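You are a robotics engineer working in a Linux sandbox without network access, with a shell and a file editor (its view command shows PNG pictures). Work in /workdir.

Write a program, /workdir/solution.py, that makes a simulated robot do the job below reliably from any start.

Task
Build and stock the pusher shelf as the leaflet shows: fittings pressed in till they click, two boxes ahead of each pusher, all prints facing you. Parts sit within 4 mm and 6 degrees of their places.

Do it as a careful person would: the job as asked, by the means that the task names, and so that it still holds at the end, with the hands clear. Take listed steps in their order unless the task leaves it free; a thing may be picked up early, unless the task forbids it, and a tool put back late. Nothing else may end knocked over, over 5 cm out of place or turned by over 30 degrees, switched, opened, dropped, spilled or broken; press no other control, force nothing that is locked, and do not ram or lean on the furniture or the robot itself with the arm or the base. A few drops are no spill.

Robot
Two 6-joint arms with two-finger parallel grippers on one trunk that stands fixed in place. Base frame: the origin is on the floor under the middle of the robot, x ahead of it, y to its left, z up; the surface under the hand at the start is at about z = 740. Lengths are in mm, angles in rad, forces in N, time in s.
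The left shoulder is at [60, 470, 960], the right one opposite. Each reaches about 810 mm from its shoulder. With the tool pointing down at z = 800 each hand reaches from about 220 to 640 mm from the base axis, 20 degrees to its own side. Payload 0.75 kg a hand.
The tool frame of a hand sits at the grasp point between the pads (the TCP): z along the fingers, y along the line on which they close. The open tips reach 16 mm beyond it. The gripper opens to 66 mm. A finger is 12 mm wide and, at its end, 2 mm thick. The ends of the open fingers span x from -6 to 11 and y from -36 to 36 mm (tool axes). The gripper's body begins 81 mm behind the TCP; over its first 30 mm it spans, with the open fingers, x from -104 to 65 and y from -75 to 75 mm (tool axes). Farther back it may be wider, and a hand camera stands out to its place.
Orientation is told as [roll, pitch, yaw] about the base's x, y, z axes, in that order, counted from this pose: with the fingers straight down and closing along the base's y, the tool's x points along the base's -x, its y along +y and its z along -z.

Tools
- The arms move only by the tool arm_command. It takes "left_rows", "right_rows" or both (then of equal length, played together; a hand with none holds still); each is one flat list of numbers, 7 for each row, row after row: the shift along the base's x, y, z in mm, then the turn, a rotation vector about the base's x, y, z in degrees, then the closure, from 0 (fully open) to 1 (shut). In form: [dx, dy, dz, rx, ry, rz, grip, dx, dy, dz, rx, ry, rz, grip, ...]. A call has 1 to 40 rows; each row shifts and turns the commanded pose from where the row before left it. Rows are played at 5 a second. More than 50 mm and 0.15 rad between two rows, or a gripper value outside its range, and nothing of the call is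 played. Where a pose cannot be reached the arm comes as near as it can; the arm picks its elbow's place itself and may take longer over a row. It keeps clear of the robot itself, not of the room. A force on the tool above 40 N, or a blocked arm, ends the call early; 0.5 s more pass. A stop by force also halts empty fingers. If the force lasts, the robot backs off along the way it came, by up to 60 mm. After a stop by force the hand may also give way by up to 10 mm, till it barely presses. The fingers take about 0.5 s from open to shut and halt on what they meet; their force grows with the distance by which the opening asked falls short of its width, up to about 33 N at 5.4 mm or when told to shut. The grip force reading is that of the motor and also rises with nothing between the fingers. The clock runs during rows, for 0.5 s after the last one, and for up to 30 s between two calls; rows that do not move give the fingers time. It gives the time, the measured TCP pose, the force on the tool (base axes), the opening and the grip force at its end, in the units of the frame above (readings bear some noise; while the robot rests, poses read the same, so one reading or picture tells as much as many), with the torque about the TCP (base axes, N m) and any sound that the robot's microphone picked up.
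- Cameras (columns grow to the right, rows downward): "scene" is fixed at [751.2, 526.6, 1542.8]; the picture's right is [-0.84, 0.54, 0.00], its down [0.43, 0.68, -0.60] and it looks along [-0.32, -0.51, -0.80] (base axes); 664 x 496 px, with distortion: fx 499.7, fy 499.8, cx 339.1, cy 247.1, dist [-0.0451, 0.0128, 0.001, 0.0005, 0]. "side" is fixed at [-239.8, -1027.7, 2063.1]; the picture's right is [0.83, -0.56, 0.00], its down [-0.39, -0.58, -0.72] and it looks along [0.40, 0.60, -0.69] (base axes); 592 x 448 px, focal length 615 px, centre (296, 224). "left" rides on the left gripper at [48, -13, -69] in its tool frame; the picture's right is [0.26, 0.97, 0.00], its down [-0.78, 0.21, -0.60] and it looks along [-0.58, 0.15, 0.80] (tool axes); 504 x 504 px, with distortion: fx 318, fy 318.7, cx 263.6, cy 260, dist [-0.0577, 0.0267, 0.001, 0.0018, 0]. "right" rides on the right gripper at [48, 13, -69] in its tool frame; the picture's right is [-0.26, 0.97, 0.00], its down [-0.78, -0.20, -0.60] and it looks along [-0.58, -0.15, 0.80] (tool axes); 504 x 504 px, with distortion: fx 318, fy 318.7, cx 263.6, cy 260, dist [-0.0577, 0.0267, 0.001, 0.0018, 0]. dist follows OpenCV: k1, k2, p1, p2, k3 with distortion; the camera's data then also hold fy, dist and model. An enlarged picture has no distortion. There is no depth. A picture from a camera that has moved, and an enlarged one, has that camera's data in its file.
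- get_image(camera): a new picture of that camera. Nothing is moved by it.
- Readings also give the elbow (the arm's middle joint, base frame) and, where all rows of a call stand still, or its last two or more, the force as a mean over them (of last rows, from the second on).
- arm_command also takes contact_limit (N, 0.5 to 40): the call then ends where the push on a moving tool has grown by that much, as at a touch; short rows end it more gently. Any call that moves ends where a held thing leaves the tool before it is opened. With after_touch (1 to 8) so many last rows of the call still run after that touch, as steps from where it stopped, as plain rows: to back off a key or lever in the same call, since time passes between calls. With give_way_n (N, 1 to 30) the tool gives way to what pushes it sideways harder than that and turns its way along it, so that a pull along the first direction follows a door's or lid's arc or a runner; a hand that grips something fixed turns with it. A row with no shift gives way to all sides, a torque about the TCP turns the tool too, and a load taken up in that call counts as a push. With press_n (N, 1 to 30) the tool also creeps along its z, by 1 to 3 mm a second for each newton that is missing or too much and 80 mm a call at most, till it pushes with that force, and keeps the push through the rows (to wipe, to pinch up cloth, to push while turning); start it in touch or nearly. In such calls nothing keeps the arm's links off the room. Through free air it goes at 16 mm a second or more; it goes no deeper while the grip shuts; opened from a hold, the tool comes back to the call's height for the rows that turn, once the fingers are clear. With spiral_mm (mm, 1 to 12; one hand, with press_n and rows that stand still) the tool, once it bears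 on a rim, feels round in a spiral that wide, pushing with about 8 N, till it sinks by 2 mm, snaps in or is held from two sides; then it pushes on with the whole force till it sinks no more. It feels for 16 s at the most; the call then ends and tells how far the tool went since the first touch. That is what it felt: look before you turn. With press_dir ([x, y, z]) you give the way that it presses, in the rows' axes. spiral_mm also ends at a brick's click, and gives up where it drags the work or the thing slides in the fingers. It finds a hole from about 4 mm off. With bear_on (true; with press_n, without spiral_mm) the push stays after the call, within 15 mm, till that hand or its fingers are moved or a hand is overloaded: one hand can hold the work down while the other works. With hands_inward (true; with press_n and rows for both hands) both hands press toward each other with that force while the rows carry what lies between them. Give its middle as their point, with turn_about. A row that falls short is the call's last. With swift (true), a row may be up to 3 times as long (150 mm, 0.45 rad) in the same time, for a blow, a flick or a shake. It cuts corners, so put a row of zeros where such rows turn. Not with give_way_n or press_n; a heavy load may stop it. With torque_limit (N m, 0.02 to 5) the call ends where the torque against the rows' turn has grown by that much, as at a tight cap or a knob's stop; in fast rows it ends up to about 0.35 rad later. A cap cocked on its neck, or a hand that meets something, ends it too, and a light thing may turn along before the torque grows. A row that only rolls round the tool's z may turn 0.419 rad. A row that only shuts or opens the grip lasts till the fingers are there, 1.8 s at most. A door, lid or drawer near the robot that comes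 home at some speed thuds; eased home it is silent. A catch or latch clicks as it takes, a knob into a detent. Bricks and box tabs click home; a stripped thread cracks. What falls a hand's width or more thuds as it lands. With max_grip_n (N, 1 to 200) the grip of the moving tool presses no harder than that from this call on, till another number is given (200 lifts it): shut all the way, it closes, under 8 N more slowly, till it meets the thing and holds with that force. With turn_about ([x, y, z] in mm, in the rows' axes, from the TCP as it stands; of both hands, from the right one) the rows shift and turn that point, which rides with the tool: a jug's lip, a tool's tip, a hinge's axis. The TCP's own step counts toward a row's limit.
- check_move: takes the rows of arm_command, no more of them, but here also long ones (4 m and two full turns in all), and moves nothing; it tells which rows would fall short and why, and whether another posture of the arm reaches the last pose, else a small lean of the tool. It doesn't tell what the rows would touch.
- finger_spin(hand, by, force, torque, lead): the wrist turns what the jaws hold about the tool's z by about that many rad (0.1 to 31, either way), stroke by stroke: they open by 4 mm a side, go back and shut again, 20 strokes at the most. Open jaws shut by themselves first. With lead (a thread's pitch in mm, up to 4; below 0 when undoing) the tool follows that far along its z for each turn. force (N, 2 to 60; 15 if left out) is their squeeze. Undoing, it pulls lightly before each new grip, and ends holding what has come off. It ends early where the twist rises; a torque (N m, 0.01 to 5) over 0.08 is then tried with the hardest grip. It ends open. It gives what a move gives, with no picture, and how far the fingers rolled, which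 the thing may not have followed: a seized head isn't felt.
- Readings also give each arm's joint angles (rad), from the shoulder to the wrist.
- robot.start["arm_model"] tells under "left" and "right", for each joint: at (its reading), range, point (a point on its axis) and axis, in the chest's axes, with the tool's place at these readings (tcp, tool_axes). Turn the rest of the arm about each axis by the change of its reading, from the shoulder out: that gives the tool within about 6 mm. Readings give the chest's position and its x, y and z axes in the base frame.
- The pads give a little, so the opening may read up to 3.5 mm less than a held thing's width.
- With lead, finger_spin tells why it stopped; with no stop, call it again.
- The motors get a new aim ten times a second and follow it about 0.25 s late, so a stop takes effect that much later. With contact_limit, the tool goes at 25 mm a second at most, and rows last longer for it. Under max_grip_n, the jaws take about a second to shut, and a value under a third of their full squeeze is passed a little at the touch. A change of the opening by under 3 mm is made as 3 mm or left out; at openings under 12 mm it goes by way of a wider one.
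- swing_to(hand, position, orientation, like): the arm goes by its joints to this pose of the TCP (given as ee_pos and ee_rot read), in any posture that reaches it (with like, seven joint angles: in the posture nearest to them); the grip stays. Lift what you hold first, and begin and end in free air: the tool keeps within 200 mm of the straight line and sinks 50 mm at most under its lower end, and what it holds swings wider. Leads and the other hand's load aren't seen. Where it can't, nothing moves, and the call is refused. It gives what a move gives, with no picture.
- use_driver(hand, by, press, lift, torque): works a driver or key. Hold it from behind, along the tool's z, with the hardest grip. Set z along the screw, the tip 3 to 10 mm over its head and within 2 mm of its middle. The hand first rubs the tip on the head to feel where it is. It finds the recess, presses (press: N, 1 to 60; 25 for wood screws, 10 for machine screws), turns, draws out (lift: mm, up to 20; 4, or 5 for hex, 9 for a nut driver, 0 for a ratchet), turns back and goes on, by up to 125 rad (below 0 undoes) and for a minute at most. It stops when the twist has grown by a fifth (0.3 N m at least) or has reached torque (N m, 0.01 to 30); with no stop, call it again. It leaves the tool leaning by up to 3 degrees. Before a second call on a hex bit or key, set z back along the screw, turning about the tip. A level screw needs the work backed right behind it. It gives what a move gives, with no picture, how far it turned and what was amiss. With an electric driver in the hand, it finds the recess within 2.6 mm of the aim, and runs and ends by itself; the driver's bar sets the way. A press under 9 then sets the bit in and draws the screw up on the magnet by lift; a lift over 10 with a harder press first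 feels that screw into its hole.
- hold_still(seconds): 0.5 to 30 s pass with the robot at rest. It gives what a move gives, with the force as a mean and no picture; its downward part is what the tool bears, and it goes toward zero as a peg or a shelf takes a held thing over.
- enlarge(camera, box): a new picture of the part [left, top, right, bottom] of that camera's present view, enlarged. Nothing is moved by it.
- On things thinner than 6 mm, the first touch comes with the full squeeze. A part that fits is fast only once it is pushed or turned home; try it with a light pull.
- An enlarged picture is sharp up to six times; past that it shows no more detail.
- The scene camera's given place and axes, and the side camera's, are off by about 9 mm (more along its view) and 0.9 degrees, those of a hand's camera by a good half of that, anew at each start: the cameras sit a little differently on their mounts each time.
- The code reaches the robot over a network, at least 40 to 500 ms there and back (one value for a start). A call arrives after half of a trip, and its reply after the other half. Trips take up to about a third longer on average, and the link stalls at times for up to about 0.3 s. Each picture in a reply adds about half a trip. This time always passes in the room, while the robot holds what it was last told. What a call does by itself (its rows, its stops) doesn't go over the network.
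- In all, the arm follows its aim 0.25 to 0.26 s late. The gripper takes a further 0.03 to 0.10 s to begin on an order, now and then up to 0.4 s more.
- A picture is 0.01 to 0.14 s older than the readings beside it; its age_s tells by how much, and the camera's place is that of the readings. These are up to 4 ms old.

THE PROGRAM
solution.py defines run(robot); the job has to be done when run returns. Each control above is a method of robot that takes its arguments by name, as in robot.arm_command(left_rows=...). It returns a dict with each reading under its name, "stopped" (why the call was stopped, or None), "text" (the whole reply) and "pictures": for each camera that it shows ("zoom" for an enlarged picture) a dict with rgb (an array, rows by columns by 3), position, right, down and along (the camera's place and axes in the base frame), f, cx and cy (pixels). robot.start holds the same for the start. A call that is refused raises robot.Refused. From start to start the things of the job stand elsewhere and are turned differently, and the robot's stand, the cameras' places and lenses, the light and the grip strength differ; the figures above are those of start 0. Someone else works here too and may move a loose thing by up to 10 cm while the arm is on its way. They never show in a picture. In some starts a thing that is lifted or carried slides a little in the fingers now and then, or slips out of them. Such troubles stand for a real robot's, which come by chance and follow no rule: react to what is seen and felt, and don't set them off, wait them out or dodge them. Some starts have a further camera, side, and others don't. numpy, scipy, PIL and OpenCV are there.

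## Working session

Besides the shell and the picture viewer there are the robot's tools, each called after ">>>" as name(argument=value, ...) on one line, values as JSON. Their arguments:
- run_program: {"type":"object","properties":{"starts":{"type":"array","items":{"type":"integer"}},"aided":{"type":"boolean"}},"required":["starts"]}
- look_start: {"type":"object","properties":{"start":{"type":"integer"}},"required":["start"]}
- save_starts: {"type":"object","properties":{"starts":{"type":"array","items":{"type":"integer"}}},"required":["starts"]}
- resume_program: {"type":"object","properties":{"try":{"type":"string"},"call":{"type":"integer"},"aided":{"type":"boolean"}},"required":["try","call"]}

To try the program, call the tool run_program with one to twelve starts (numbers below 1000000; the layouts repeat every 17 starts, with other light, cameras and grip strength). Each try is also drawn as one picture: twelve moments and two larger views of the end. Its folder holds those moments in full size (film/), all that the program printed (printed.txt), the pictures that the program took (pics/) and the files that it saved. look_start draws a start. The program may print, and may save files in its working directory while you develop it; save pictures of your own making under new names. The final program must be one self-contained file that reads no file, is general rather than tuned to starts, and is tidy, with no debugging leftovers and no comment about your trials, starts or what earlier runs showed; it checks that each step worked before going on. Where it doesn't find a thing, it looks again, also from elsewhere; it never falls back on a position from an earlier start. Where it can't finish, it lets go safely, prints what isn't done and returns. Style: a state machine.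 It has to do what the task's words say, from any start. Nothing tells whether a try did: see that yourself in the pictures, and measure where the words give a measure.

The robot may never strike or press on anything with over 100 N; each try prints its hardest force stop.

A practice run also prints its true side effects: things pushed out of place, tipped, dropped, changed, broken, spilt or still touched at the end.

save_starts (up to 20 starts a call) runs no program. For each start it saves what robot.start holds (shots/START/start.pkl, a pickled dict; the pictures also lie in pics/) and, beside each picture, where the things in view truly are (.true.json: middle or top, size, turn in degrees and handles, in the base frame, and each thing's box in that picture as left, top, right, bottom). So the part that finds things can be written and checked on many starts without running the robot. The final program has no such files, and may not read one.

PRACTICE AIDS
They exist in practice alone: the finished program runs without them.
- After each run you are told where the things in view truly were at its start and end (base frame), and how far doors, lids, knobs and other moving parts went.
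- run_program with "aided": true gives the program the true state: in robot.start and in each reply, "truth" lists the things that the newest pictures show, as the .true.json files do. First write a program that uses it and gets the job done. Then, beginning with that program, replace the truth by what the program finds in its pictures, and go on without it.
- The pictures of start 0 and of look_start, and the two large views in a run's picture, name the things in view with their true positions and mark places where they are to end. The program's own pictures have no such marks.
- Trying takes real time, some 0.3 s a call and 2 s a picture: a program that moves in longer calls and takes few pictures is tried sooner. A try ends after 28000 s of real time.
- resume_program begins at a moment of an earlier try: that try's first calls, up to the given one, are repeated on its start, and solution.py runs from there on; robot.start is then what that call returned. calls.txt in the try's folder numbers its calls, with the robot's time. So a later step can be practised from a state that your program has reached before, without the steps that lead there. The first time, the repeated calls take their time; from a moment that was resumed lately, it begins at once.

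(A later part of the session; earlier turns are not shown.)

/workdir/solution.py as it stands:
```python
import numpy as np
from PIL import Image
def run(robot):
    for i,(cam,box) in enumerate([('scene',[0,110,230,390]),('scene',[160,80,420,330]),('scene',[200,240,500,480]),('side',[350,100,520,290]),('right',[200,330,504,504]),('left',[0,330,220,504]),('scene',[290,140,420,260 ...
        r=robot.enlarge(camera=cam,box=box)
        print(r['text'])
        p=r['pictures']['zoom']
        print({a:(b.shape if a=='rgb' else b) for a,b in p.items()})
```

View /workdir/runs/002_start0/film.png

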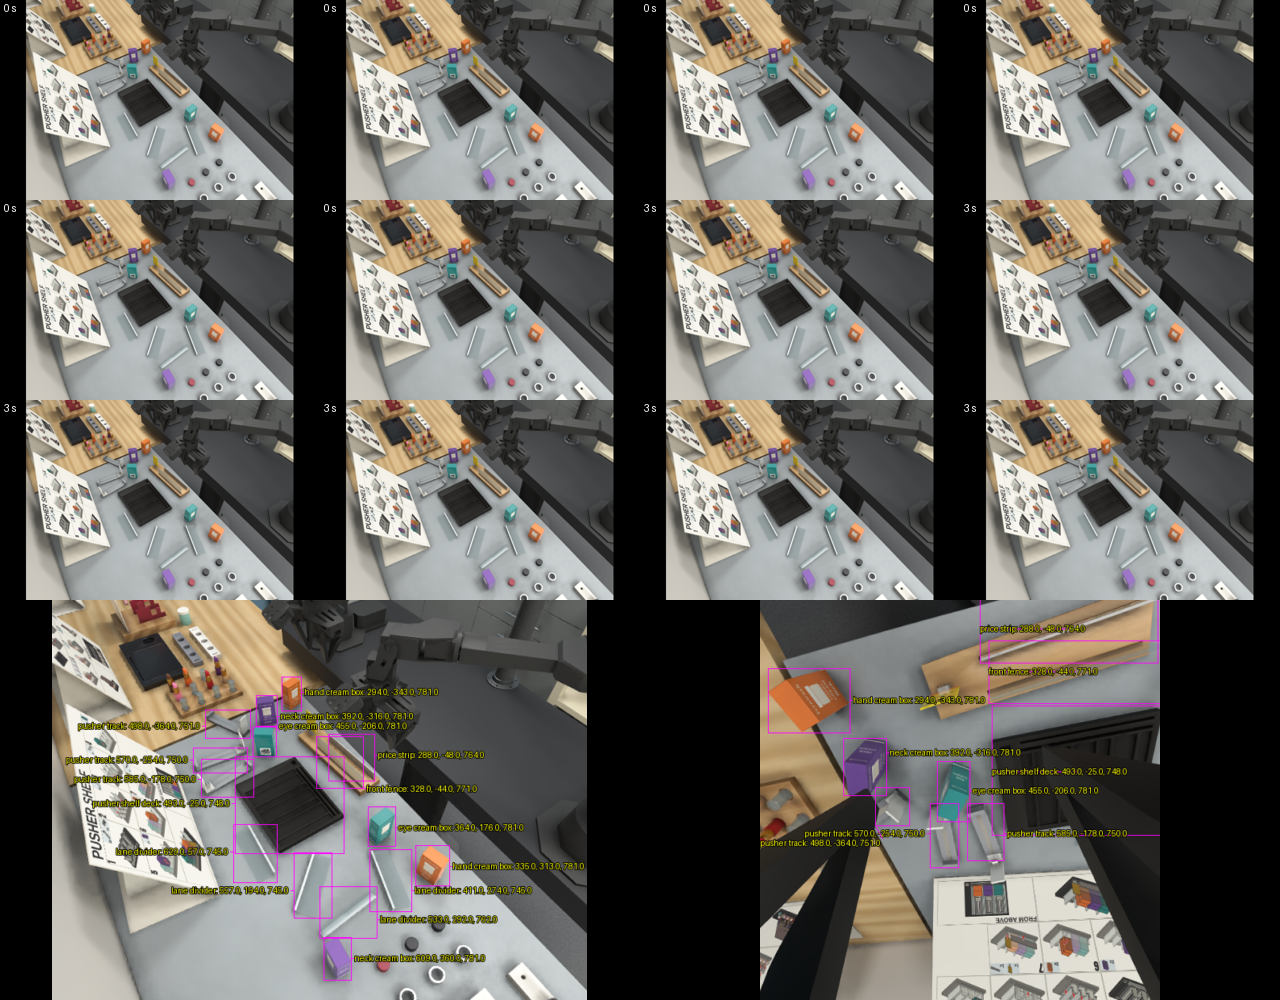

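View /workdir/runs/002_start0/pics/001_zoom.png

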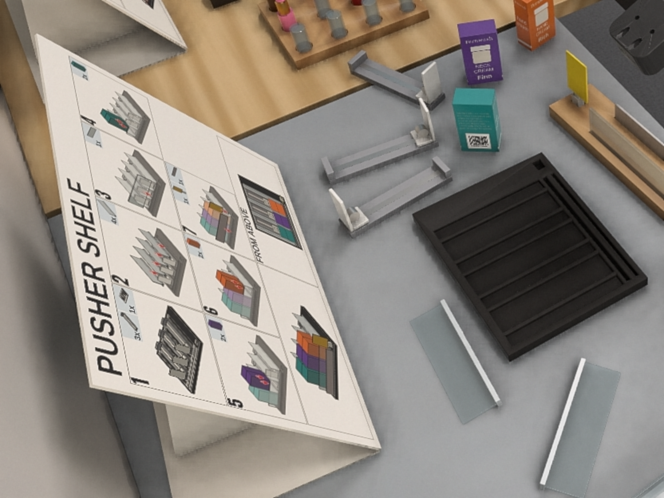

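View /workdir/runs/002_start0/pics/002_zoom.png

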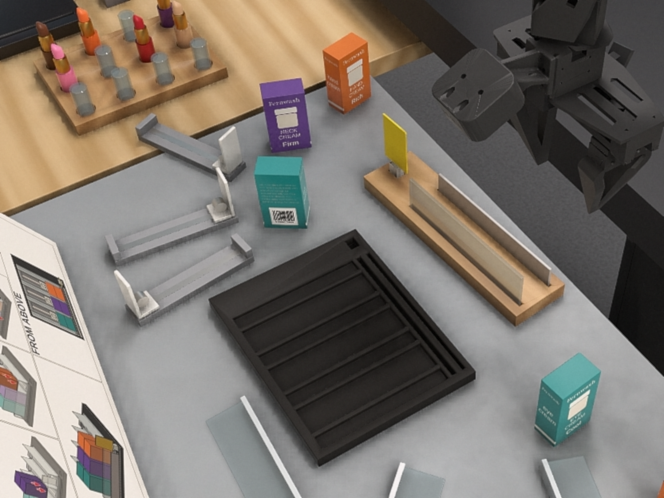

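View /workdir/runs/002_start0/pics/004_zoom.png

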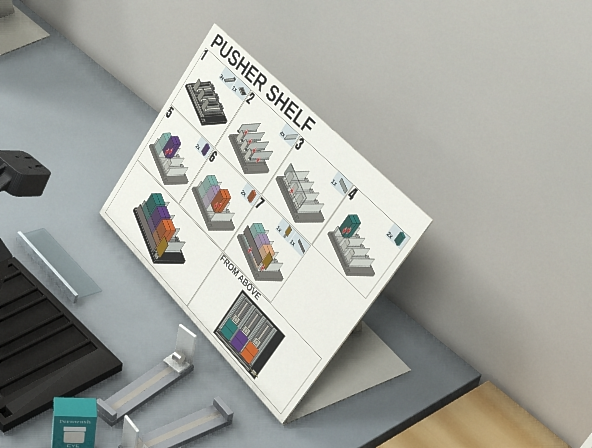

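View /workdir/runs/002_start0/pics/007_zoom.png

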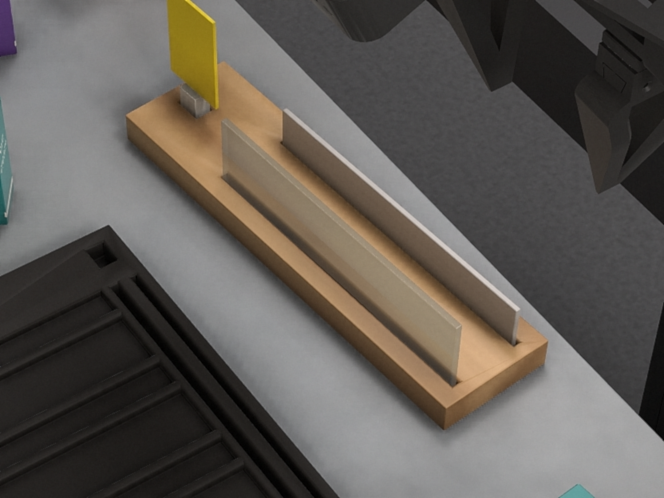

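View /workdir/runs/002_start0/pics/008_zoom.png

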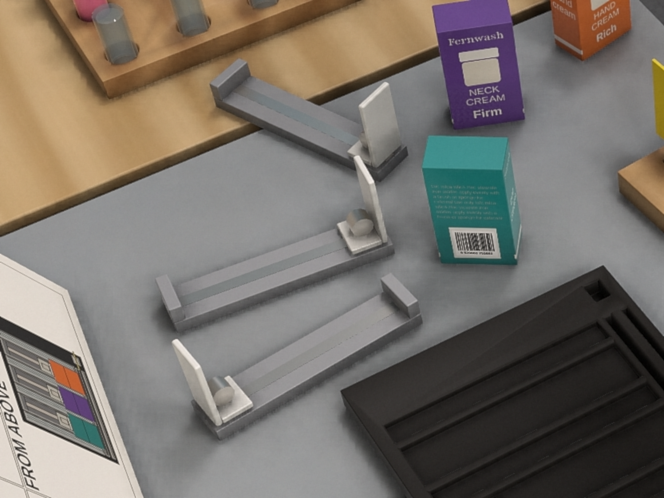

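```bash
cd /workdir; mkdir -p tmp; cat > tmp/mont.py <<'E'
import sys, cv2, numpy as np
def mont(files, out, cols=3, w=None, labels=None):
    ims=[cv2.imread(f) if isinstance(f,str) else f for f in files]
    if w: ims=[cv2.resize(i,(w,int(i.shape[0]*w/i.shape[1])),interpolation=cv2.INTER_AREA if w<i.shape[1] else cv2.INTER_CUBIC) for i in ims]
    H=max(i.shape[0] for i in ims);W=max(i.shape[1] for i in ims)
    rows=(len(ims)+cols-1)//cols
    o=np.zeros((rows*H,cols*W,3),np.uint8)
    for k,i in enumerate(ims):
        i=i.copy()
        lab=labels[k] if labels else (files[k].split('/')[-1][:-4] if isinstance(files[k],str) else str(k))
        cv2.putText(i,str(lab),(4,16),cv2.FONT_HERSHEY_SIMPLEX,0.55,(0,0,0),3)
        cv2.putText(i,str(lab),(4,16),cv2.FONT_HERSHEY_SIMPLEX,0.55,(0,255,255),1)
        o[k//cols*H:k//cols*H+i.shape[0],k%cols*W:k%cols*W+i.shape[1]]=i
    cv2.imwrite(out,o)
if __name__=='__main__':
    mont(sys.argv[4:],sys.argv[1],int(sys.argv[2]),int(sys.argv[3]) or None)
E
python3 -c "
import sys; sys.path.insert(0,'tmp')
from mont import mont
mont([f'shots/{i}/pics/000_scene.png' for i in range(1,10)],'tmp/a.png',3,labels=list(range(1,10)))
mont([f'shots/{i}/pics/000_scene.png' for i in range(10,17)],'tmp/b.png',3,labels=list(range(10,17)))
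"
python3 - <<'E'
import json,glob,pickle
for i in range(17):
    T={}
    s=pickle.load(open(f'/workdir/shots/{i}/start.pkl','rb'))
    print('==',i,s['pictures']['scene']['position'],s['pictures']['scene']['f'],s['pictures']['scene']['rgb'].shape, s['chest position'],s['arm_model']['left']['point'][1], s['arm_model']['right']['point'][1], s['pictures']['left']['f'], s['pictures']['left']['rgb'].shape)
    for f in glob.glob(f'/workdir/shots/{i}/pics/*.true.json'):
        for t in json.load(open(f))['things']:
            T[(t['name'],tuple(t['centre']))]=t
    print('; '.join(f"{k[0].replace(' cream box','').replace('pusher ','').replace('lane ','')} {[int(x) for x in k[1]]} {t['yaw']:.0f}/{t['tilt']}" for k,t in sorted(T.items())))
E
```

```text
== 0 [ 751.2  526.6 1542.8] 499.7 (496, 664, 3) [0.0, 0.0, 959.9] [60.0, 470.0, 0.0] [60.0, -470.0, 0.0] 318.0 (504, 504, 3)
eye [364, 176, 781] -174/0; eye [455, -206, 781] -36/0; front fence [328, -44, 771] -84/0; hand [294, -343, 781] -167/0; hand [335, 313, 781] 103/0; divider [411, 274, 745] 162/98; divider [533, 292, 762] -86/0; divider [557, 194, 745] 132/98; divider [629, 57, 745] -3/98; neck [392, -316, 781] 159/0; neck [609, 360, 781] 85/0; price strip [288, -48, 764] -84/0; shelf deck [493, -25, 748] -90/0; track [498, -364, 751] -155/0; track [570, -254, 750] -96/0; track [585, -178, 750] 97/0
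== 1 [ 235.7  920.2 1382.3] 530.7 (496, 664, 3) [-0.1, -0.0, 960.0] [60.0, 470.0, 0.0] [60.0, -470.0, 0.0] 318.0 (504, 504, 3)
eye [410, -163, 781] 177/0; eye [415, 391, 781] 82/0; front fence [371, 146, 771] -92/0; hand [398, -114, 781] 2/0; hand [626, 361, 781] 167/0; divider [318, 461, 745] 54/98; divider [597, 297, 762] -91/0; divider [636, 480, 745] 80/98; divider [644, 133, 745] 4/98; neck [291, -79, 781] -126/0; neck [308, 331, 781] 152/0; price strip [331, 148, 764] -92/0; shelf deck [503, 118, 748] -88/0; track [534, -51, 750] -98/0; track [567, -235, 751] -126/0; track [586, -121, 750] 84/0
== 2 [ 291.4 -752.7 1475. ] 538.6 (496, 664, 3) [-0.0, -0.2, 960.1] [60.0, 470.0, 0.0] [60.0, -470.0, 0.0] 318.0 (504, 504, 3)
eye [490, -354, 781] 37/0; eye [689, 229, 781] 90/0; front fence [387, -57, 771] -96/0; hand [304, -256, 781] 12/0; hand [431, 305, 781] 48/0; divider [345, 141, 745] 87/98; divider [473, 214, 762] -88/0; divider [598, 121, 762] -97/0; divider [628, 76, 762] -92/0; neck [329, 235, 781] -15/0; neck [366, -291, 781] -84/0; price strip [347, -53, 764] -96/0; shelf deck [564, -88, 748] -179/0; track [375, -406, 750] -64/0; track [518, -258, 750] 124/0; track [652, -305, 750] 18/0
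== 3 [-326.6 -764.8 1692.8] 642.4 (496, 664, 3) [0.1, 0.0, 959.8] [60.0, 470.0, 0.0] [60.0, -470.0, 0.0] 318.0 (504, 504, 3)
eye [269, -154, 781] 86/0; eye [345, 322, 781] 14/0; front fence [361, 55, 771] -90/0; hand [270, -21, 781] -78/0; hand [282, 235, 781] 168/0; divider [455, 318, 747] -96/91; divider [531, 287, 762] -90/0; divider [570, 233, 745] -87/98; divider [580, 380, 745] 103/98; neck [277, 317, 781] -56/0; neck [318, -169, 781] 103/0; price strip [321, 55, 764] -90/0; shelf deck [551, 65, 748] -159/0; track [457, -327, 750] 97/0; track [497, -149, 750] 89/0; track [593, -333, 751] 177/0
== 4 [  -26.1 -1031.3  2212.7] 642.4 (496, 664, 3) [-0.0, 0.1, 960.0] [60.0, 470.0, 0.0] [60.0, -470.0, 0.0] 318.0 (504, 504, 3)
eye [295, -350, 781] 99/0; eye [314, 235, 781] 94/0; front fence [404, -11, 771] -83/0; hand [328, -230, 781] 49/0; hand [518, 307, 781] 13/0; divider [408, 187, 745] 6/98; divider [525, 216, 762] -95/0; divider [561, 117, 762] -77/0; divider [636, 254, 745] -2/98; neck [367, -356, 781] 80/0; neck [438, 301, 781] -83/0; price strip [364, -16, 764] -83/0; shelf deck [564, -68, 748] -93/0; track [465, -427, 751] 160/0; track [495, -227, 750] -91/0; track [633, -321, 750] 135/0
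== 5 [ 109.4 -878.  1589.7] 642.4 (496, 664, 3) [-0.0, -0.1, 960.0] [60.0, 470.0, 0.0] [60.0, -470.0, 0.0] 318.0 (504, 504, 3)
eye [406, 319, 781] -19/0; eye [438, -94, 781] -5/0; front fence [434, 127, 771] -96/0; hand [317, 232, 781] -101/0; hand [401, -279, 781] -153/0; divider [324, 392, 745] -175/98; divider [439, 440, 745] -68/98; divider [571, 367, 745] 18/98; divider [630, 243, 745] -99/98; neck [414, -194, 781] 5/0; neck [772, 390, 781] -71/0; price strip [394, 131, 764] -96/0; shelf deck [584, 56, 748] -88/0; track [552, -171, 750] -87/0; track [571, -254, 750] 61/0; track [598, -103, 750] -95/0
== 6 [ 273.3  712.  1487.9] 595.3 (496, 664, 3) [0.1, -0.1, 959.9] [60.0, 470.0, 0.0] [60.0, -470.0, 0.0] 318.0 (504, 504, 3)
eye [300, 296, 781] -141/0; eye [420, -205, 781] -93/0; front fence [334, 108, 771] -81/0; hand [323, -190, 781] 148/0; hand [554, 402, 781] -21/0; divider [423, 59, 745] 176/98; divider [425, 353, 762] -89/0; divider [463, 217, 762] -86/0; divider [625, 241, 745] 1/98; neck [377, -276, 781] 145/0; neck [411, 285, 781] -31/0; price strip [295, 102, 764] -81/0; shelf deck [560, 14, 748] -88/0; track [491, -323, 751] 42/0; track [548, -224, 750] -86/0; track [584, -155, 750] -86/0
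== 7 [  23.1  837.3 1371.7] 642.4 (496, 664, 3) [-0.1, -0.0, 960.0] [60.0, 470.0, 0.0] [60.0, -470.0, 0.0] 318.0 (504, 504, 3)
eye [276, -151, 781] 98/0; eye [410, 450, 781] -64/0; front fence [307, 105, 771] -90/0; hand [314, 269, 781] -69/0; hand [322, -290, 781] 179/0; divider [274, 352, 745] -84/98; divider [418, 300, 745] -154/98; divider [565, 328, 745] -153/98; divider [599, 441, 745] 89/98; neck [280, 468, 781] 57/0; neck [361, -172, 781] 148/0; price strip [267, 105, 764] -90/0; shelf deck [478, 80, 748] 4/0; track [421, -85, 750] -70/0; track [474, -162, 750] -90/0; track [527, -215, 750] -88/0
== 8 [ -38.8 -565.9 1929. ] 642.4 (496, 664, 3) [-0.2, -0.1, 960.0] [60.0, 470.0, 0.0] [60.0, -470.0, 0.0] 318.0 (504, 504, 3)
eye [371, -177, 781] -115/0; eye [377, 329, 781] 76/0; front fence [410, 94, 771] -89/0; hand [376, 251, 781] -39/0; hand [461, -287, 781] 60/0; divider [495, 446, 745] -88/98; divider [513, 262, 745] 28/98; divider [670, 377, 762] -73/0; divider [684, 275, 745] 87/98; neck [319, 56, 781] -77/0; neck [442, -197, 781] -106/0; price strip [370, 93, 764] -89/0; shelf deck [586, 67, 748] -3/0; track [562, -281, 751] -25/0; track [567, -102, 750] 86/0; track [573, -166, 750] -84/0
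== 9 [ 169.8 -828.9 1730.2] 419.0 (496, 664, 3) [-0.2, -0.0, 959.9] [60.0, 470.0, 0.0] [60.0, -470.0, 0.0] 318.0 (504, 504, 3)
eye [331, -122, 781] -8/0; eye [384, 266, 781] 158/0; front fence [405, 113, 771] -89/0; hand [315, 108, 781] -103/0; hand [437, -101, 781] 79/0; divider [491, 287, 745] 175/98; divider [509, 408, 745] 80/98; divider [657, 249, 745] 117/98; divider [684, 390, 745] -15/98; neck [341, 389, 781] -113/0; neck [457, -234, 781] 101/0; price strip [365, 113, 764] -89/0; shelf deck [557, 64, 748] -90/0; track [575, -279, 751] -40/0; track [615, -91, 750] -86/0; track [643, -167, 750] -92/0
== 10 [ 172.6 -766.9 1377. ] 524.3 (496, 664, 3) [-0.0, 0.1, 959.9] [60.0, 470.0, 0.0] [60.0, -470.0, 0.0] 318.0 (504, 504, 3)
eye [278, -285, 781] -180/0; eye [357, 192, 781] -100/0; front fence [338, 18, 771] -90/0; hand [304, 349, 781] 155/0; hand [544, -267, 781] 163/0; divider [486, 173, 745] 91/98; divider [547, 262, 745] 65/98; divider [559, 371, 745] -53/98; divider [679, 348, 745] -10/98; neck [331, 275, 781] 115/0; neck [410, -140, 781] 82/0; price strip [298, 18, 764] -90/0; shelf deck [569, 12, 748] 8/0; track [390, -338, 751] -49/0; track [442, -207, 750] -96/0; track [609, -147, 750] -106/0
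== 11 [  81.  -633.9 1952.5] 642.4 (496, 664, 3) [-0.0, 0.1, 960.1] [60.0, 470.0, 0.0] [60.0, -470.0, 0.0] 318.0 (504, 504, 3)
eye [303, 223, 781] -13/0; eye [322, -111, 781] 175/0; front fence [365, 82, 771] -91/0; hand [329, -238, 781] -85/0; hand [530, 288, 781] -17/0; divider [480, 391, 745] -79/98; divider [510, 234, 762] -91/0; divider [523, 186, 745] 89/98; divider [614, 361, 745] -9/98; neck [274, 35, 781] -101/0; neck [380, 233, 781] 38/0; price strip [325, 82, 764] -91/0; shelf deck [546, 15, 748] -170/0; track [466, -152, 750] -97/0; track [471, -333, 751] -146/0; track [547, -226, 750] -92/0
== 12 [ 604.6  552.9 1589. ] 572.0 (496, 664, 3) [0.1, -0.1, 960.1] [60.0, 470.0, 0.0] [60.0, -470.0, 0.0] 318.0 (504, 504, 3)
eye [359, -299, 781] 92/0; eye [385, 262, 781] 113/0; front fence [347, 117, 771] -84/0; hand [306, -98, 781] 141/0; hand [315, 301, 781] -172/0; divider [366, 381, 745] 102/98; divider [558, 247, 745] 70/98; divider [571, 145, 745] -88/98; divider [595, 352, 745] 86/98; neck [377, -159, 781] 77/0; neck [446, 219, 781] -63/0; price strip [308, 113, 764] -84/0; shelf deck [529, -1, 748] -180/0; track [471, -303, 750] -91/0; track [497, -217, 750] -116/0; track [529, -132, 750] -96/0
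== 13 [ 143.1 -717.9 1408.2] 564.8 (496, 664, 3) [-0.2, 0.1, 960.1] [60.0, 470.0, 0.0] [60.0, -470.0, 0.0] 318.0 (504, 504, 3)
eye [394, 300, 781] -17/0; eye [477, -146, 781] 49/0; front fence [326, 48, 771] -91/0; hand [370, -253, 781] -92/0; hand [400, 377, 781] 6/0; divider [347, 208, 745] 111/98; divider [517, 286, 762] -113/0; divider [592, 191, 762] -72/0; divider [722, 341, 745] -80/98; neck [330, 379, 781] -11/0; neck [346, -163, 781] -122/0; price strip [286, 49, 764] -91/0; shelf deck [525, 28, 748] -90/0; track [473, -310, 750] -67/0; track [578, -227, 750] -89/0; track [590, -153, 750] 84/0
== 14 [ 195.1 -982.8 1608.1] 642.4 (496, 664, 3) [-0.0, -0.1, 960.1] [60.0, 470.0, 0.0] [60.0, -470.0, 0.0] 318.0 (504, 504, 3)
eye [366, -208, 781] -149/0; eye [477, 416, 781] -91/0; front fence [381, 152, 771] -88/0; hand [396, 293, 781] -96/0; hand [416, -153, 781] -1/0; divider [501, 304, 745] -82/98; divider [581, 245, 762] -90/0; divider [607, 413, 745] 75/98; divider [669, 300, 745] 104/98; neck [351, -67, 781] 157/0; neck [391, 411, 781] 127/0; price strip [341, 151, 764] -88/0; shelf deck [601, 80, 748] -146/0; track [607, -123, 750] -85/0; track [609, -182, 750] 92/0; track [611, -289, 751] -55/0
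== 15 [ 376.2  752.3 1407.6] 526.6 (496, 664, 3) [-0.1, -0.1, 960.1] [60.0, 470.0, 0.0] [60.0, -470.0, 0.0] 318.0 (504, 504, 3)
eye [348, 386, 781] 127/0; eye [377, -259, 781] 63/0; front fence [390, 86, 771] -92/0; hand [347, 290, 781] 55/0; hand [406, -187, 781] -156/0; divider [521, 392, 745] 103/98; divider [546, 297, 745] 112/98; divider [575, 207, 762] -86/0; divider [581, 241, 762] -90/0; neck [410, 313, 781] 97/0; neck [445, -124, 781] -149/0; price strip [350, 87, 764] -92/0; shelf deck [545, 51, 748] -96/0; track [475, -325, 751] 152/0; track [573, -132, 750] -94/0; track [609, -199, 750] -97/0
== 16 [ 697.  -695.  1390.8] 548.0 (496, 664, 3) [0.2, 0.1, 959.8] [60.0, 470.0, 0.0] [60.0, -470.0, 0.0] 318.0 (504, 504, 3)
eye [309, 260, 781] 75/0; eye [310, -282, 781] 137/0; front fence [340, 82, 771] -88/0; hand [348, -174, 781] -43/0; hand [412, 239, 781] 166/0; divider [514, 169, 762] -93/0; divider [531, 215, 762] -90/0; divider [570, 288, 745] 103/98; divider [622, 374, 745] 92/98; neck [352, 359, 781] 41/0; neck [376, -278, 781] -102/0; price strip [300, 81, 764] -88/0; shelf deck [495, 16, 748] -84/0; track [556, -142, 750] -87/0; track [594, -195, 750] 88/0; track [635, -266, 750] 105/0
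```

View /workdir/tmp/a.png

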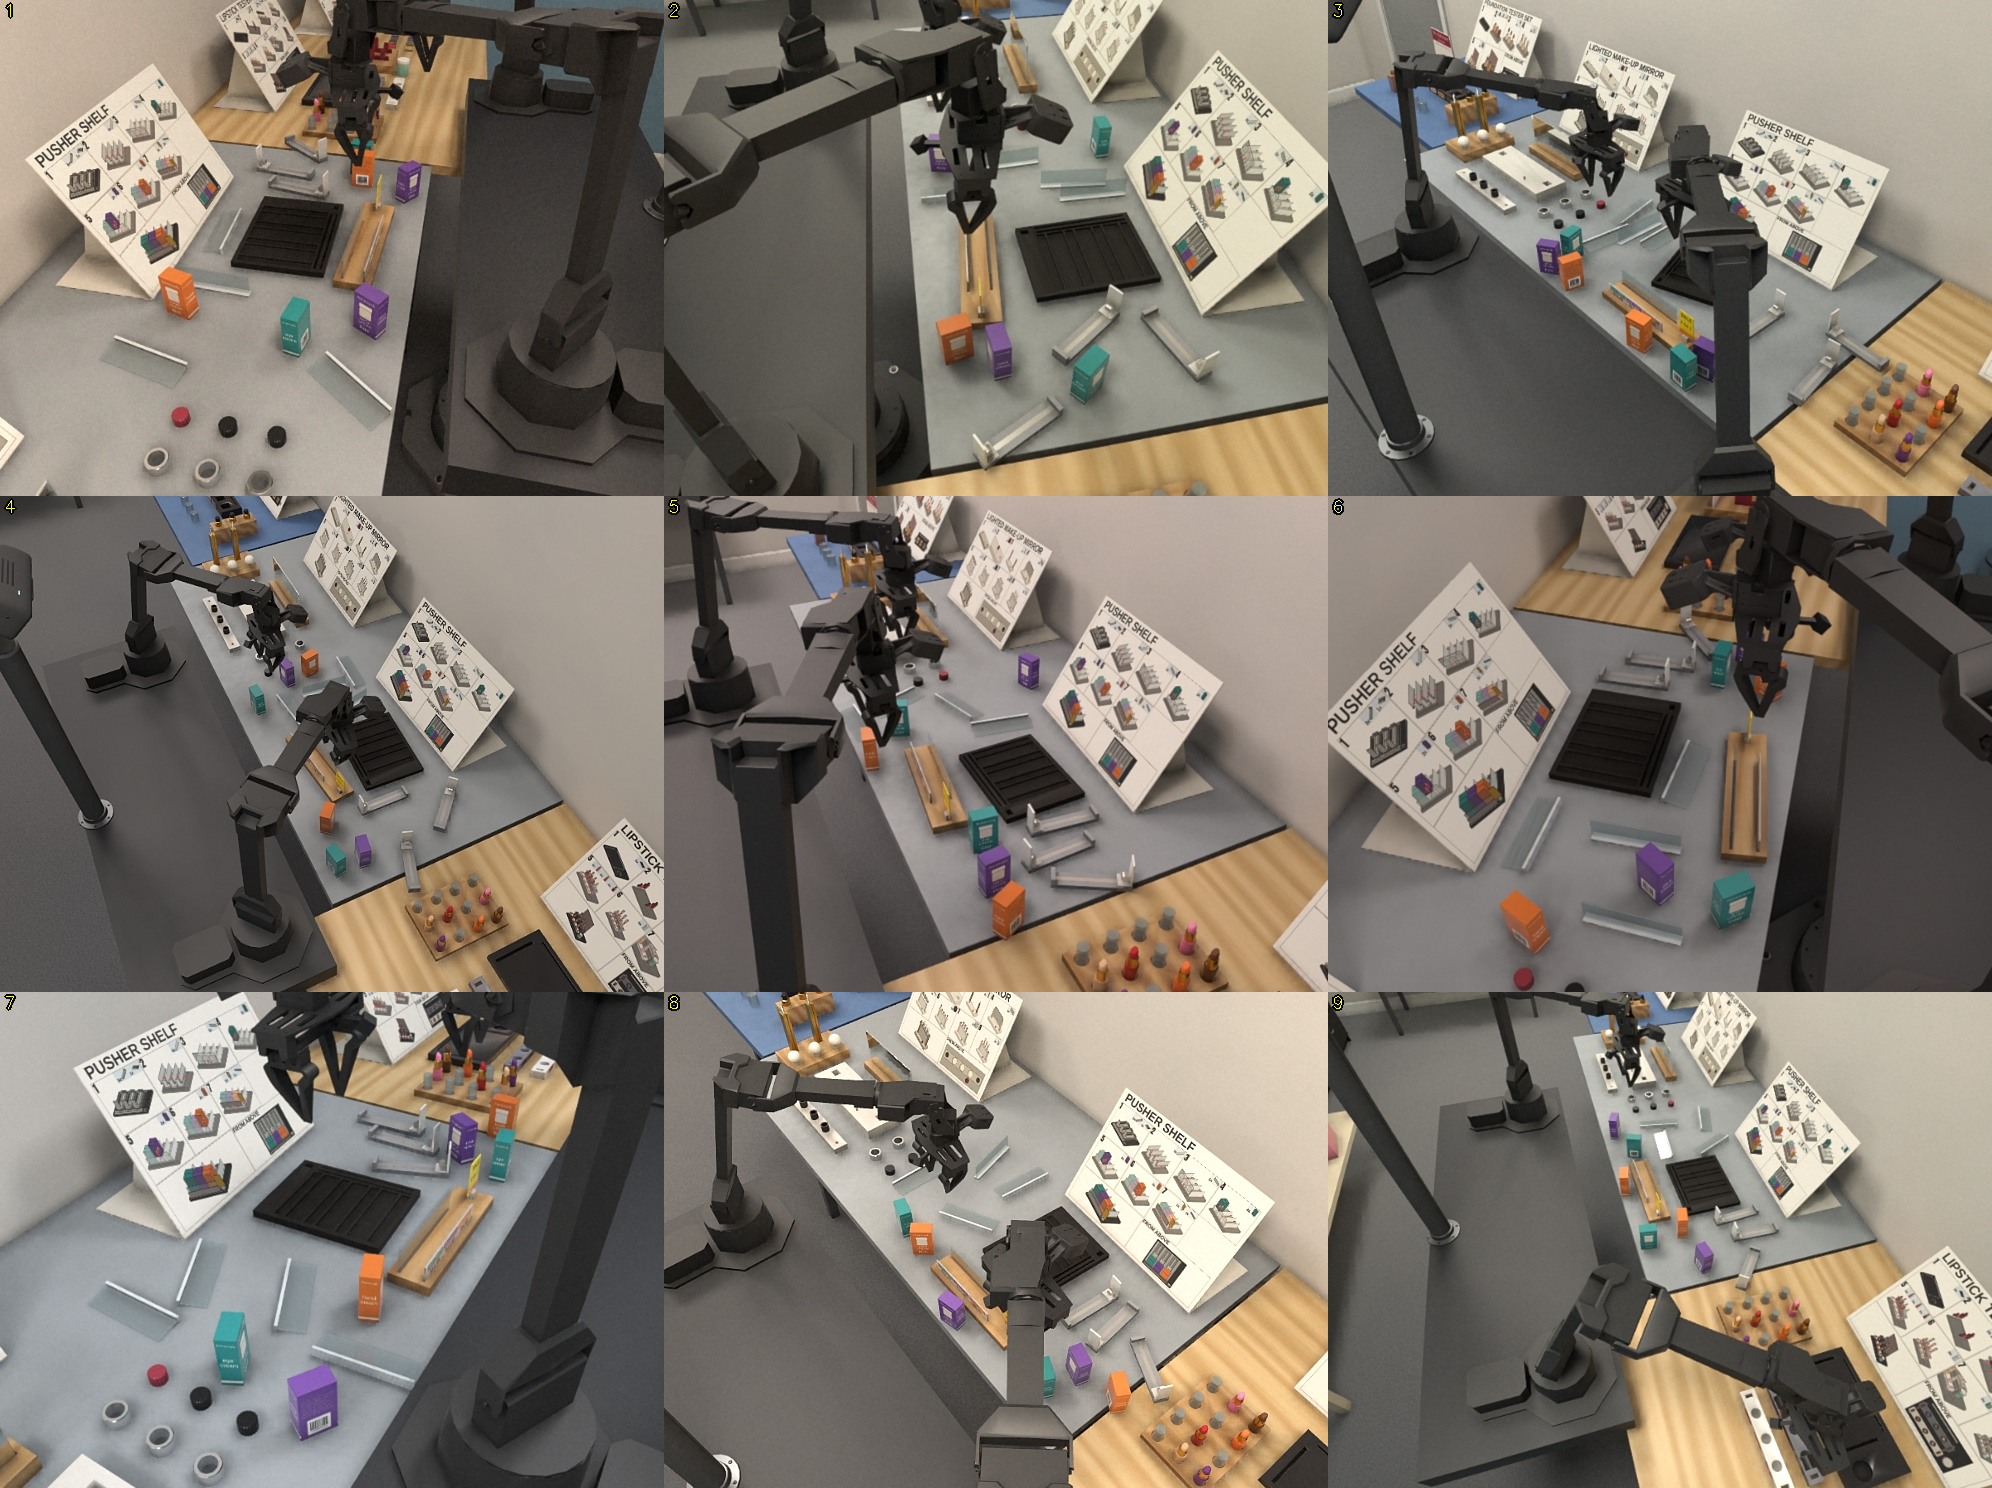

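View /workdir/tmp/b.png

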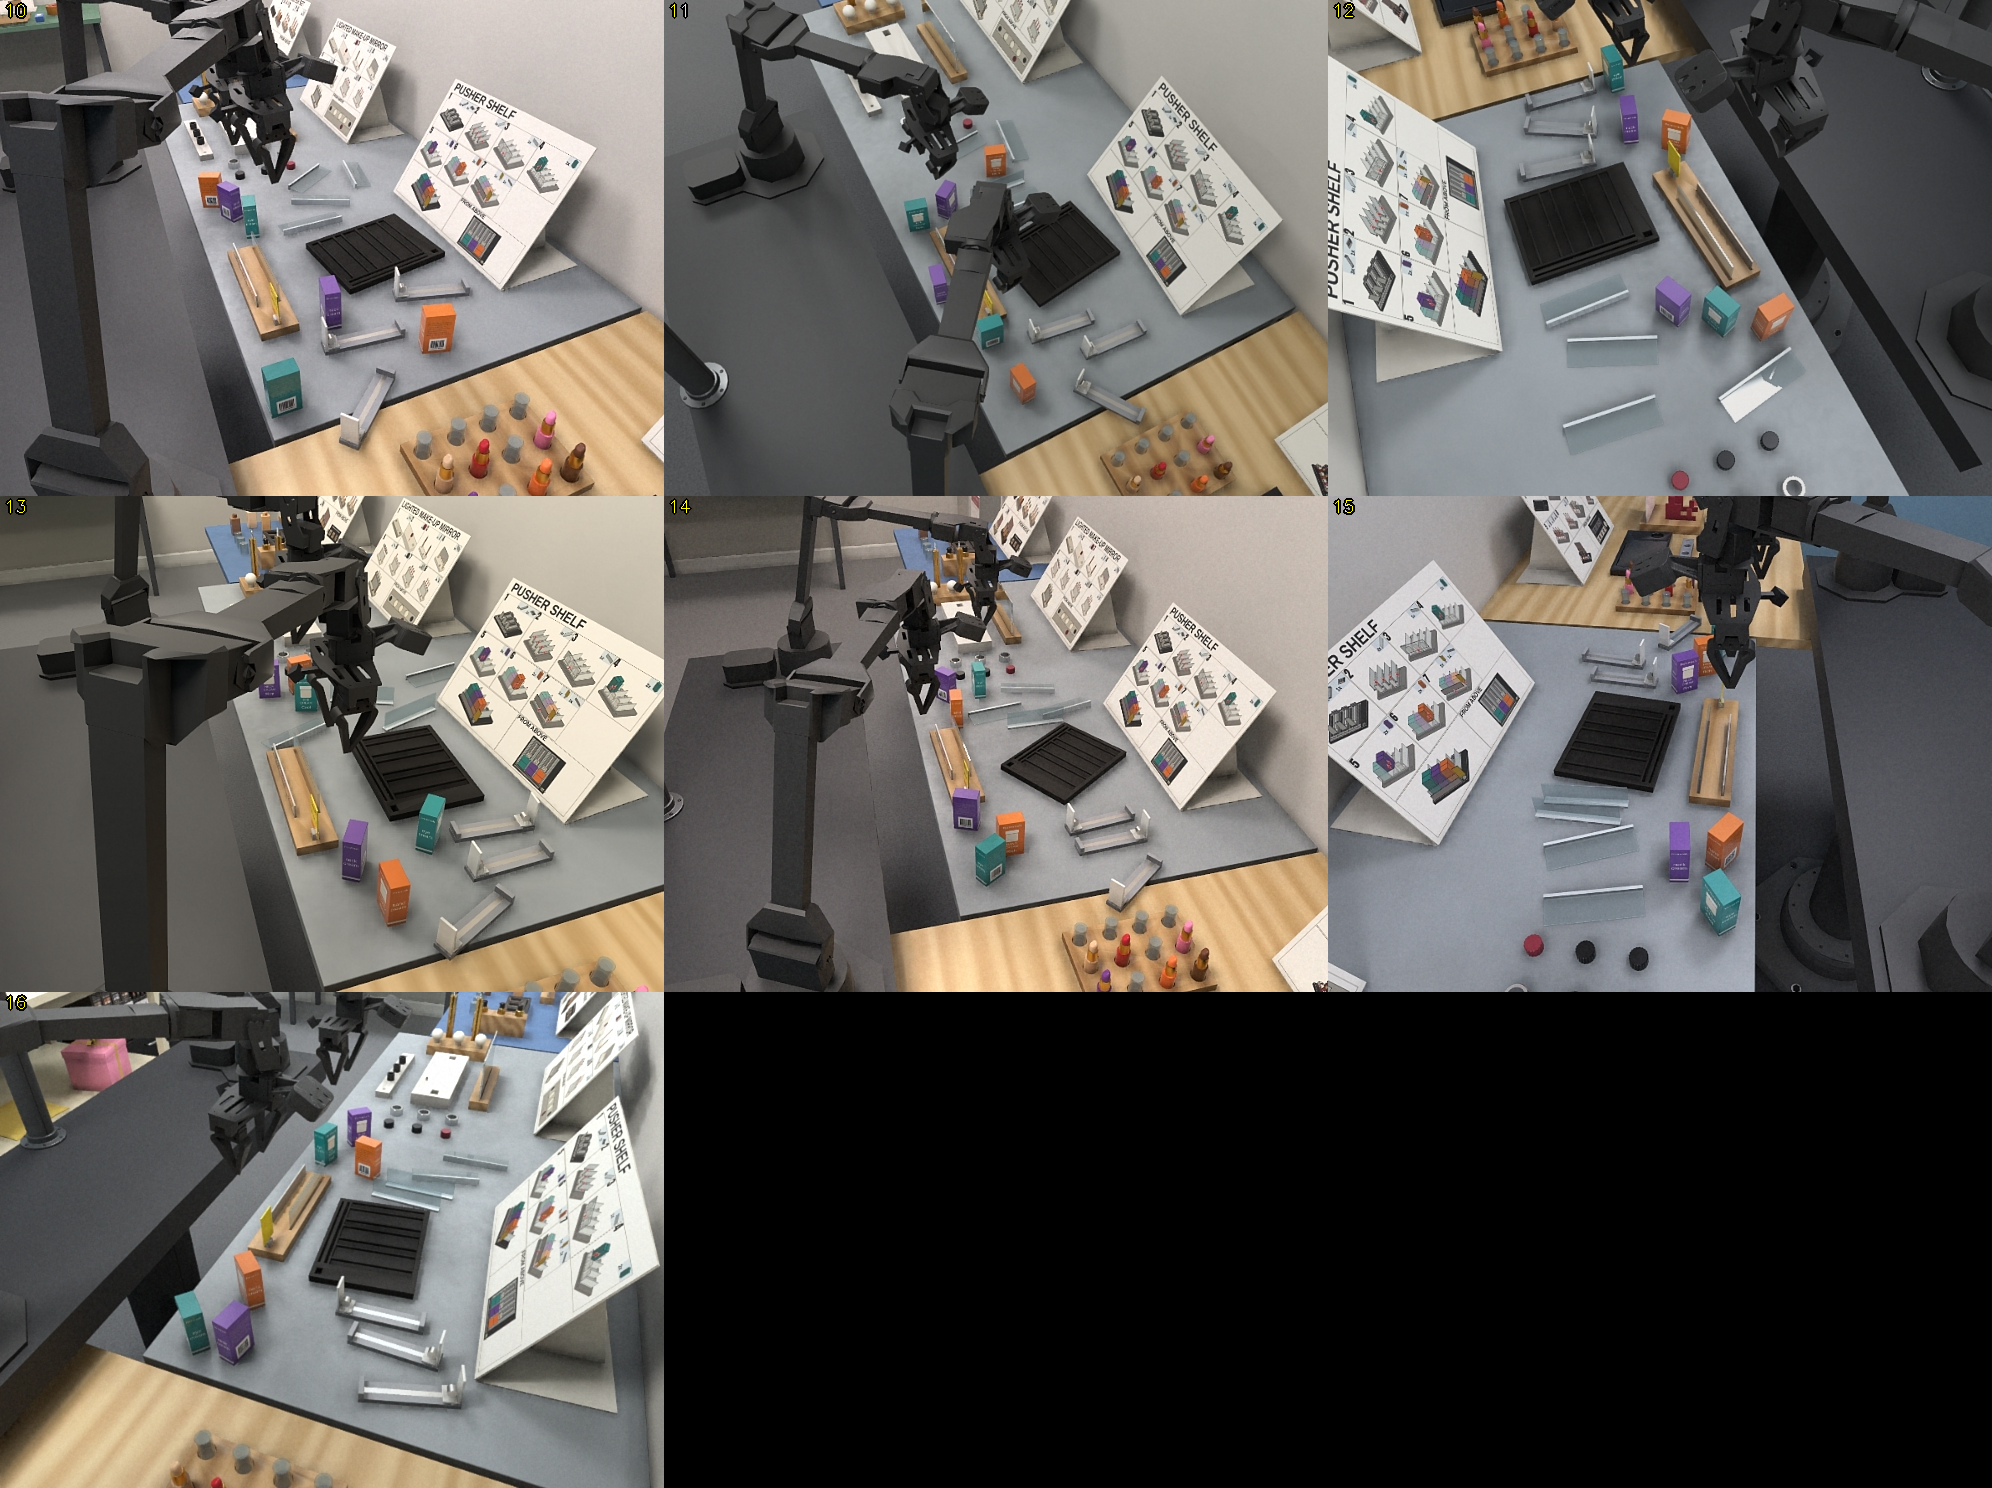

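```bash
cd /workdir; mkdir -p lib; cat > lib/base0.py <<'E'
import numpy as np, cv2, json, pickle
from scipy.spatial.transform import Rotation as Rot
R0=np.diag([-1.,1,-1])
def rpy(r,p,y): return Rot.from_euler('xyz',[r,p,y],degrees=True).as_matrix()@R0
class B:
    def __init__(s,robot):
        s.r=robot; s.last=robot.start; s.cmd={}; s.grip={'left':0.,'right':0.}
        for h in s.grip: s.cmd[h]=s.pose(h)
    def pose(s,h):
        return np.array(s.last[h+'_ee_pos'],float), Rot.from_euler('xyz',s.last[h+'_ee_rot']).as_matrix()@R0
    def move(s,h,p,R,g=None,step=40,**kw):
        p0,Rc=s.cmd[h]; p=np.array(p,float)
        if g is not None: s.grip[h]=g
        rv=Rot.from_matrix(R@Rc.T).as_rotvec()
        n=max(1,int(np.ceil(max(np.linalg.norm(p-p0)/step,np.linalg.norm(rv)/0.13))))
        row=list((p-p0)/n)+list(np.degrees(rv)/n)+[s.grip[h]]
        s.last=s.r.arm_command(**{h+'_rows':[float(x) for x in row*n]},**kw)
        s.cmd[h]=(p,R)
        q,Q=s.pose(h)
        print(h,'to',p.round(1),'err',(q-p).round(1),np.degrees(Rot.from_matrix(Q@R.T).as_rotvec()).round(1),'F',s.last[h+'_contact_force'],'stop',s.last['stopped'],'pics',list(s.last.get('pictures',{})))
        return s.last
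E
cat lib/base0.py > solution.py; cat >> solution.py <<'E'
def run(robot):
    b=B(robot)
    b.move('left',[300,300,1000],rpy(0,0,0))
    r=b.move('right',[520,-60,980],rpy(0,-15,0))
    print(r['text'])
    print(r.keys())
    r=robot.get_image(camera='right'); print(r['text'],r.keys())
    for box in ([100,150,270,320],[230,150,400,320],[100,280,270,450],[230,280,400,450]):
        robot.enlarge(camera='right',box=box)
    b.move('right',[520,-60,1040],rpy(0,-25,0))
    r=robot.get_image(camera='right')
    b.move('right',[480,-30,900],rpy(0,36,0))
    r=robot.get_image(camera='right')
    r=robot.get_image(camera='scene')
E
```

```text
(no output)
```

>>> run_program(starts=[0], aided=true)

```text
start 0: the program ran to its end; ended at 10 s after 12 calls; force stops 0; side effects: none; picture: runs/003_start0/film.png
truly, at the start (base frame, mm): pusher shelf deck middle [493.0, -25.0, 748.0], turned -90.0 degrees; eye cream box middle [364.0, 176.0, 781.0], turned -174.0 degrees; eye cream box middle [455.0, -206.0, 781.0], turned -36.0 degrees; neck cream box middle [609.0, 360.0, 781.0], turned 85.0 degrees; neck cream box middle [392.0, -316.0, 781.0], turned 159.0 degrees; hand cream box middle [335.0, 313.0, 781.0], turned 103.0 degrees; hand cream box middle [294.0, -343.0, 781.0], turned -167.0 degrees; price strip middle [288.0, -48.0, 764.0], turned -84.0 degrees; lane divider middle [557.0, 194.0, 745.0], turned 132.0 degrees; lane divider middle [629.0, 57.0, 745.0], turned -3.0 degrees; lane divider middle [411.0, 274.0, 745.0], turned 162.0 degrees; lane divider middle [533.0, 292.0, 762.0], turned -86.0 degrees; front fence middle [328.0, -44.0, 771.0], turned -84.0 degrees; pusher track middle [585.0, -178.0, 750.0], turned 97.0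 degrees; pusher track middle [570.0, -254.0, 750.0], turned -96.0 degrees; pusher track middle [498.0, -364.0, 751.0], turned -155.0 degrees
truly, at the end (base frame, mm): pusher shelf deck middle [493.0, -25.0, 748.0], turned -90.0 degrees; eye cream box middle [364.0, 176.0, 781.0], turned -174.0 degrees; eye cream box middle [455.0, -206.0, 781.0], turned -36.0 degrees; neck cream box middle [609.0, 360.0, 781.0], turned 85.0 degrees; neck cream box middle [392.0, -316.0, 781.0], turned 159.0 degrees; hand cream box middle [335.0, 313.0, 781.0], turned 103.0 degrees; hand cream box middle [294.0, -343.0, 781.0], turned -167.0 degrees; price strip middle [288.0, -48.0, 764.0], turned -84.0 degrees; lane divider middle [557.0, 194.0, 745.0], turned 132.0 degrees; lane divider middle [629.0, 57.0, 745.0], turned -3.0 degrees; lane divider middle [411.0, 274.0, 745.0], turned 162.0 degrees; lane divider middle [533.0, 292.0, 762.0], turned -86.0 degrees; front fence middle [328.0, -44.0, 771.0], turned -84.0 degrees; pusher track middle [585.0, -178.0, 750.0], turned 97.0 degrees; pusher track middle [570.0, -254.0, 750.0], turned -96.0 degrees; pusher track middle [498.0, -364.0, 751.0], turned -155.0 degrees
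left to [ 300.  300. 1000.] err [ 2.3 -2.4  4.5] [-0.3  0.2  0. ] F [2.9, -3.3, 1.1] stop None pics []
right to [520. -60. 980.] err [-17.8  -3.3  -3. ] [-0.   1.6  0.4] F [-2.2, -1.8, -0.2] stop None pics []
time: 3.9
left_ee_pos: [301.9, 298.0, 1004.4]
left_ee_rot: [-0.007, 0.003, -0.002]
left_contact_force: [2.6, -2.8, 0.2]
left_torque: [0.1, 0.02, 0.03]
left_width: 65.9
left_finger_force: 0.0
left_joint angles: [0.613, -0.187, 0.0, 1.965, 0.009, 1.363, 0.609]
left_elbow: [61.9, 468.0, 1266.1]
right_ee_pos: [502.2, -63.3, 977.0]
right_ee_rot: [0.0, -0.234, 0.007]
right_contact_force: [-2.2, -1.8, -0.2]
right_torque: [0.08, 0.05, -0.04]
right_width: 65.9
right_finger_force: 0.1
right_joint angles: [0.798, 0.997, 0.0, 0.239, -0.168, 1.738, 0.749]
right_elbow: [258.1, -265.9, 1073.1]
right hand out of reach, approached as far as the arm can: row 6 (row 6: the arm is stretched; short by 14.0 mm and 0.017 rad)
right joints allow a turn about the tool's z of: [2.269, -3.665]
chest position: [0.0, 0.0, 959.9]
chest axes: [[1.0, 0.0, 0.0], [0.0, 1.0, 0.0], [0.0, 0.0, 1.0]]
dict_keys(['stopped', 'text', 'time', 'left_ee_pos', 'left_ee_rot', 'left_contact_force', 'left_torque', 'left_width', 'left_finger_force', 'left_joint angles', 'left_elbow', 'right_ee_pos', 'right_ee_rot', 'right_contact_force', 'right_torque', 'right_width', 'right_finger_force', 'right_joint angles', 'right_elbow', 'right hand out of reach, approached as far as the arm can', "right joints allow a turn about the tool's z of", 'chest position', 'chest axes', 'truth', 'pictures'])
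taken dict_keys(['stopped', 'text', 'taken', 'truth', 'pictures'])
right to [ 520.  -60. 1040.] err [-13.1  -5.  -16.9] [-1.   2.4  0.6] F [0.2, -1.1, -1.8] stop None pics []
right to [480. -30. 900.] err [ 23.  -34.4 129.9] [ -0.1 -57.7   0.4] F [-3.5, -3.6, -1.2] stop None pics []
```

```bash
cd /workdir; ls runs/003_start0/pics; cat runs/003_start0/calls.txt; python3 tmp/mont.py tmp/a.png 3 0 runs/003_start0/pics/00[1-6]*.png
```

```text
000_left.json
000_left.png
000_right.json
000_right.png
000_scene.json
000_scene.png
000_side.json
000_side.png
003_right.json
003_right.png
004_zoom.json
004_zoom.png
005_zoom.json
005_zoom.png
006_zoom.json
006_zoom.png
008_zoom.json
008_zoom.png
010_right.json
010_right.png
012_right.json
012_right.png
013_scene.json
013_scene.png
1 1.8 s arm_command
2 3.9 s arm_command
3 4.2 s get_image
4 4.5 s enlarge
5 4.9 s enlarge
6 5.3 s enlarge
7 5.7 s enlarge
8 7.2 s arm_command
9 7.5 s get_image
10 8.6 s arm_command
11 8.8 s get_image
12 9.2 s get_image
```

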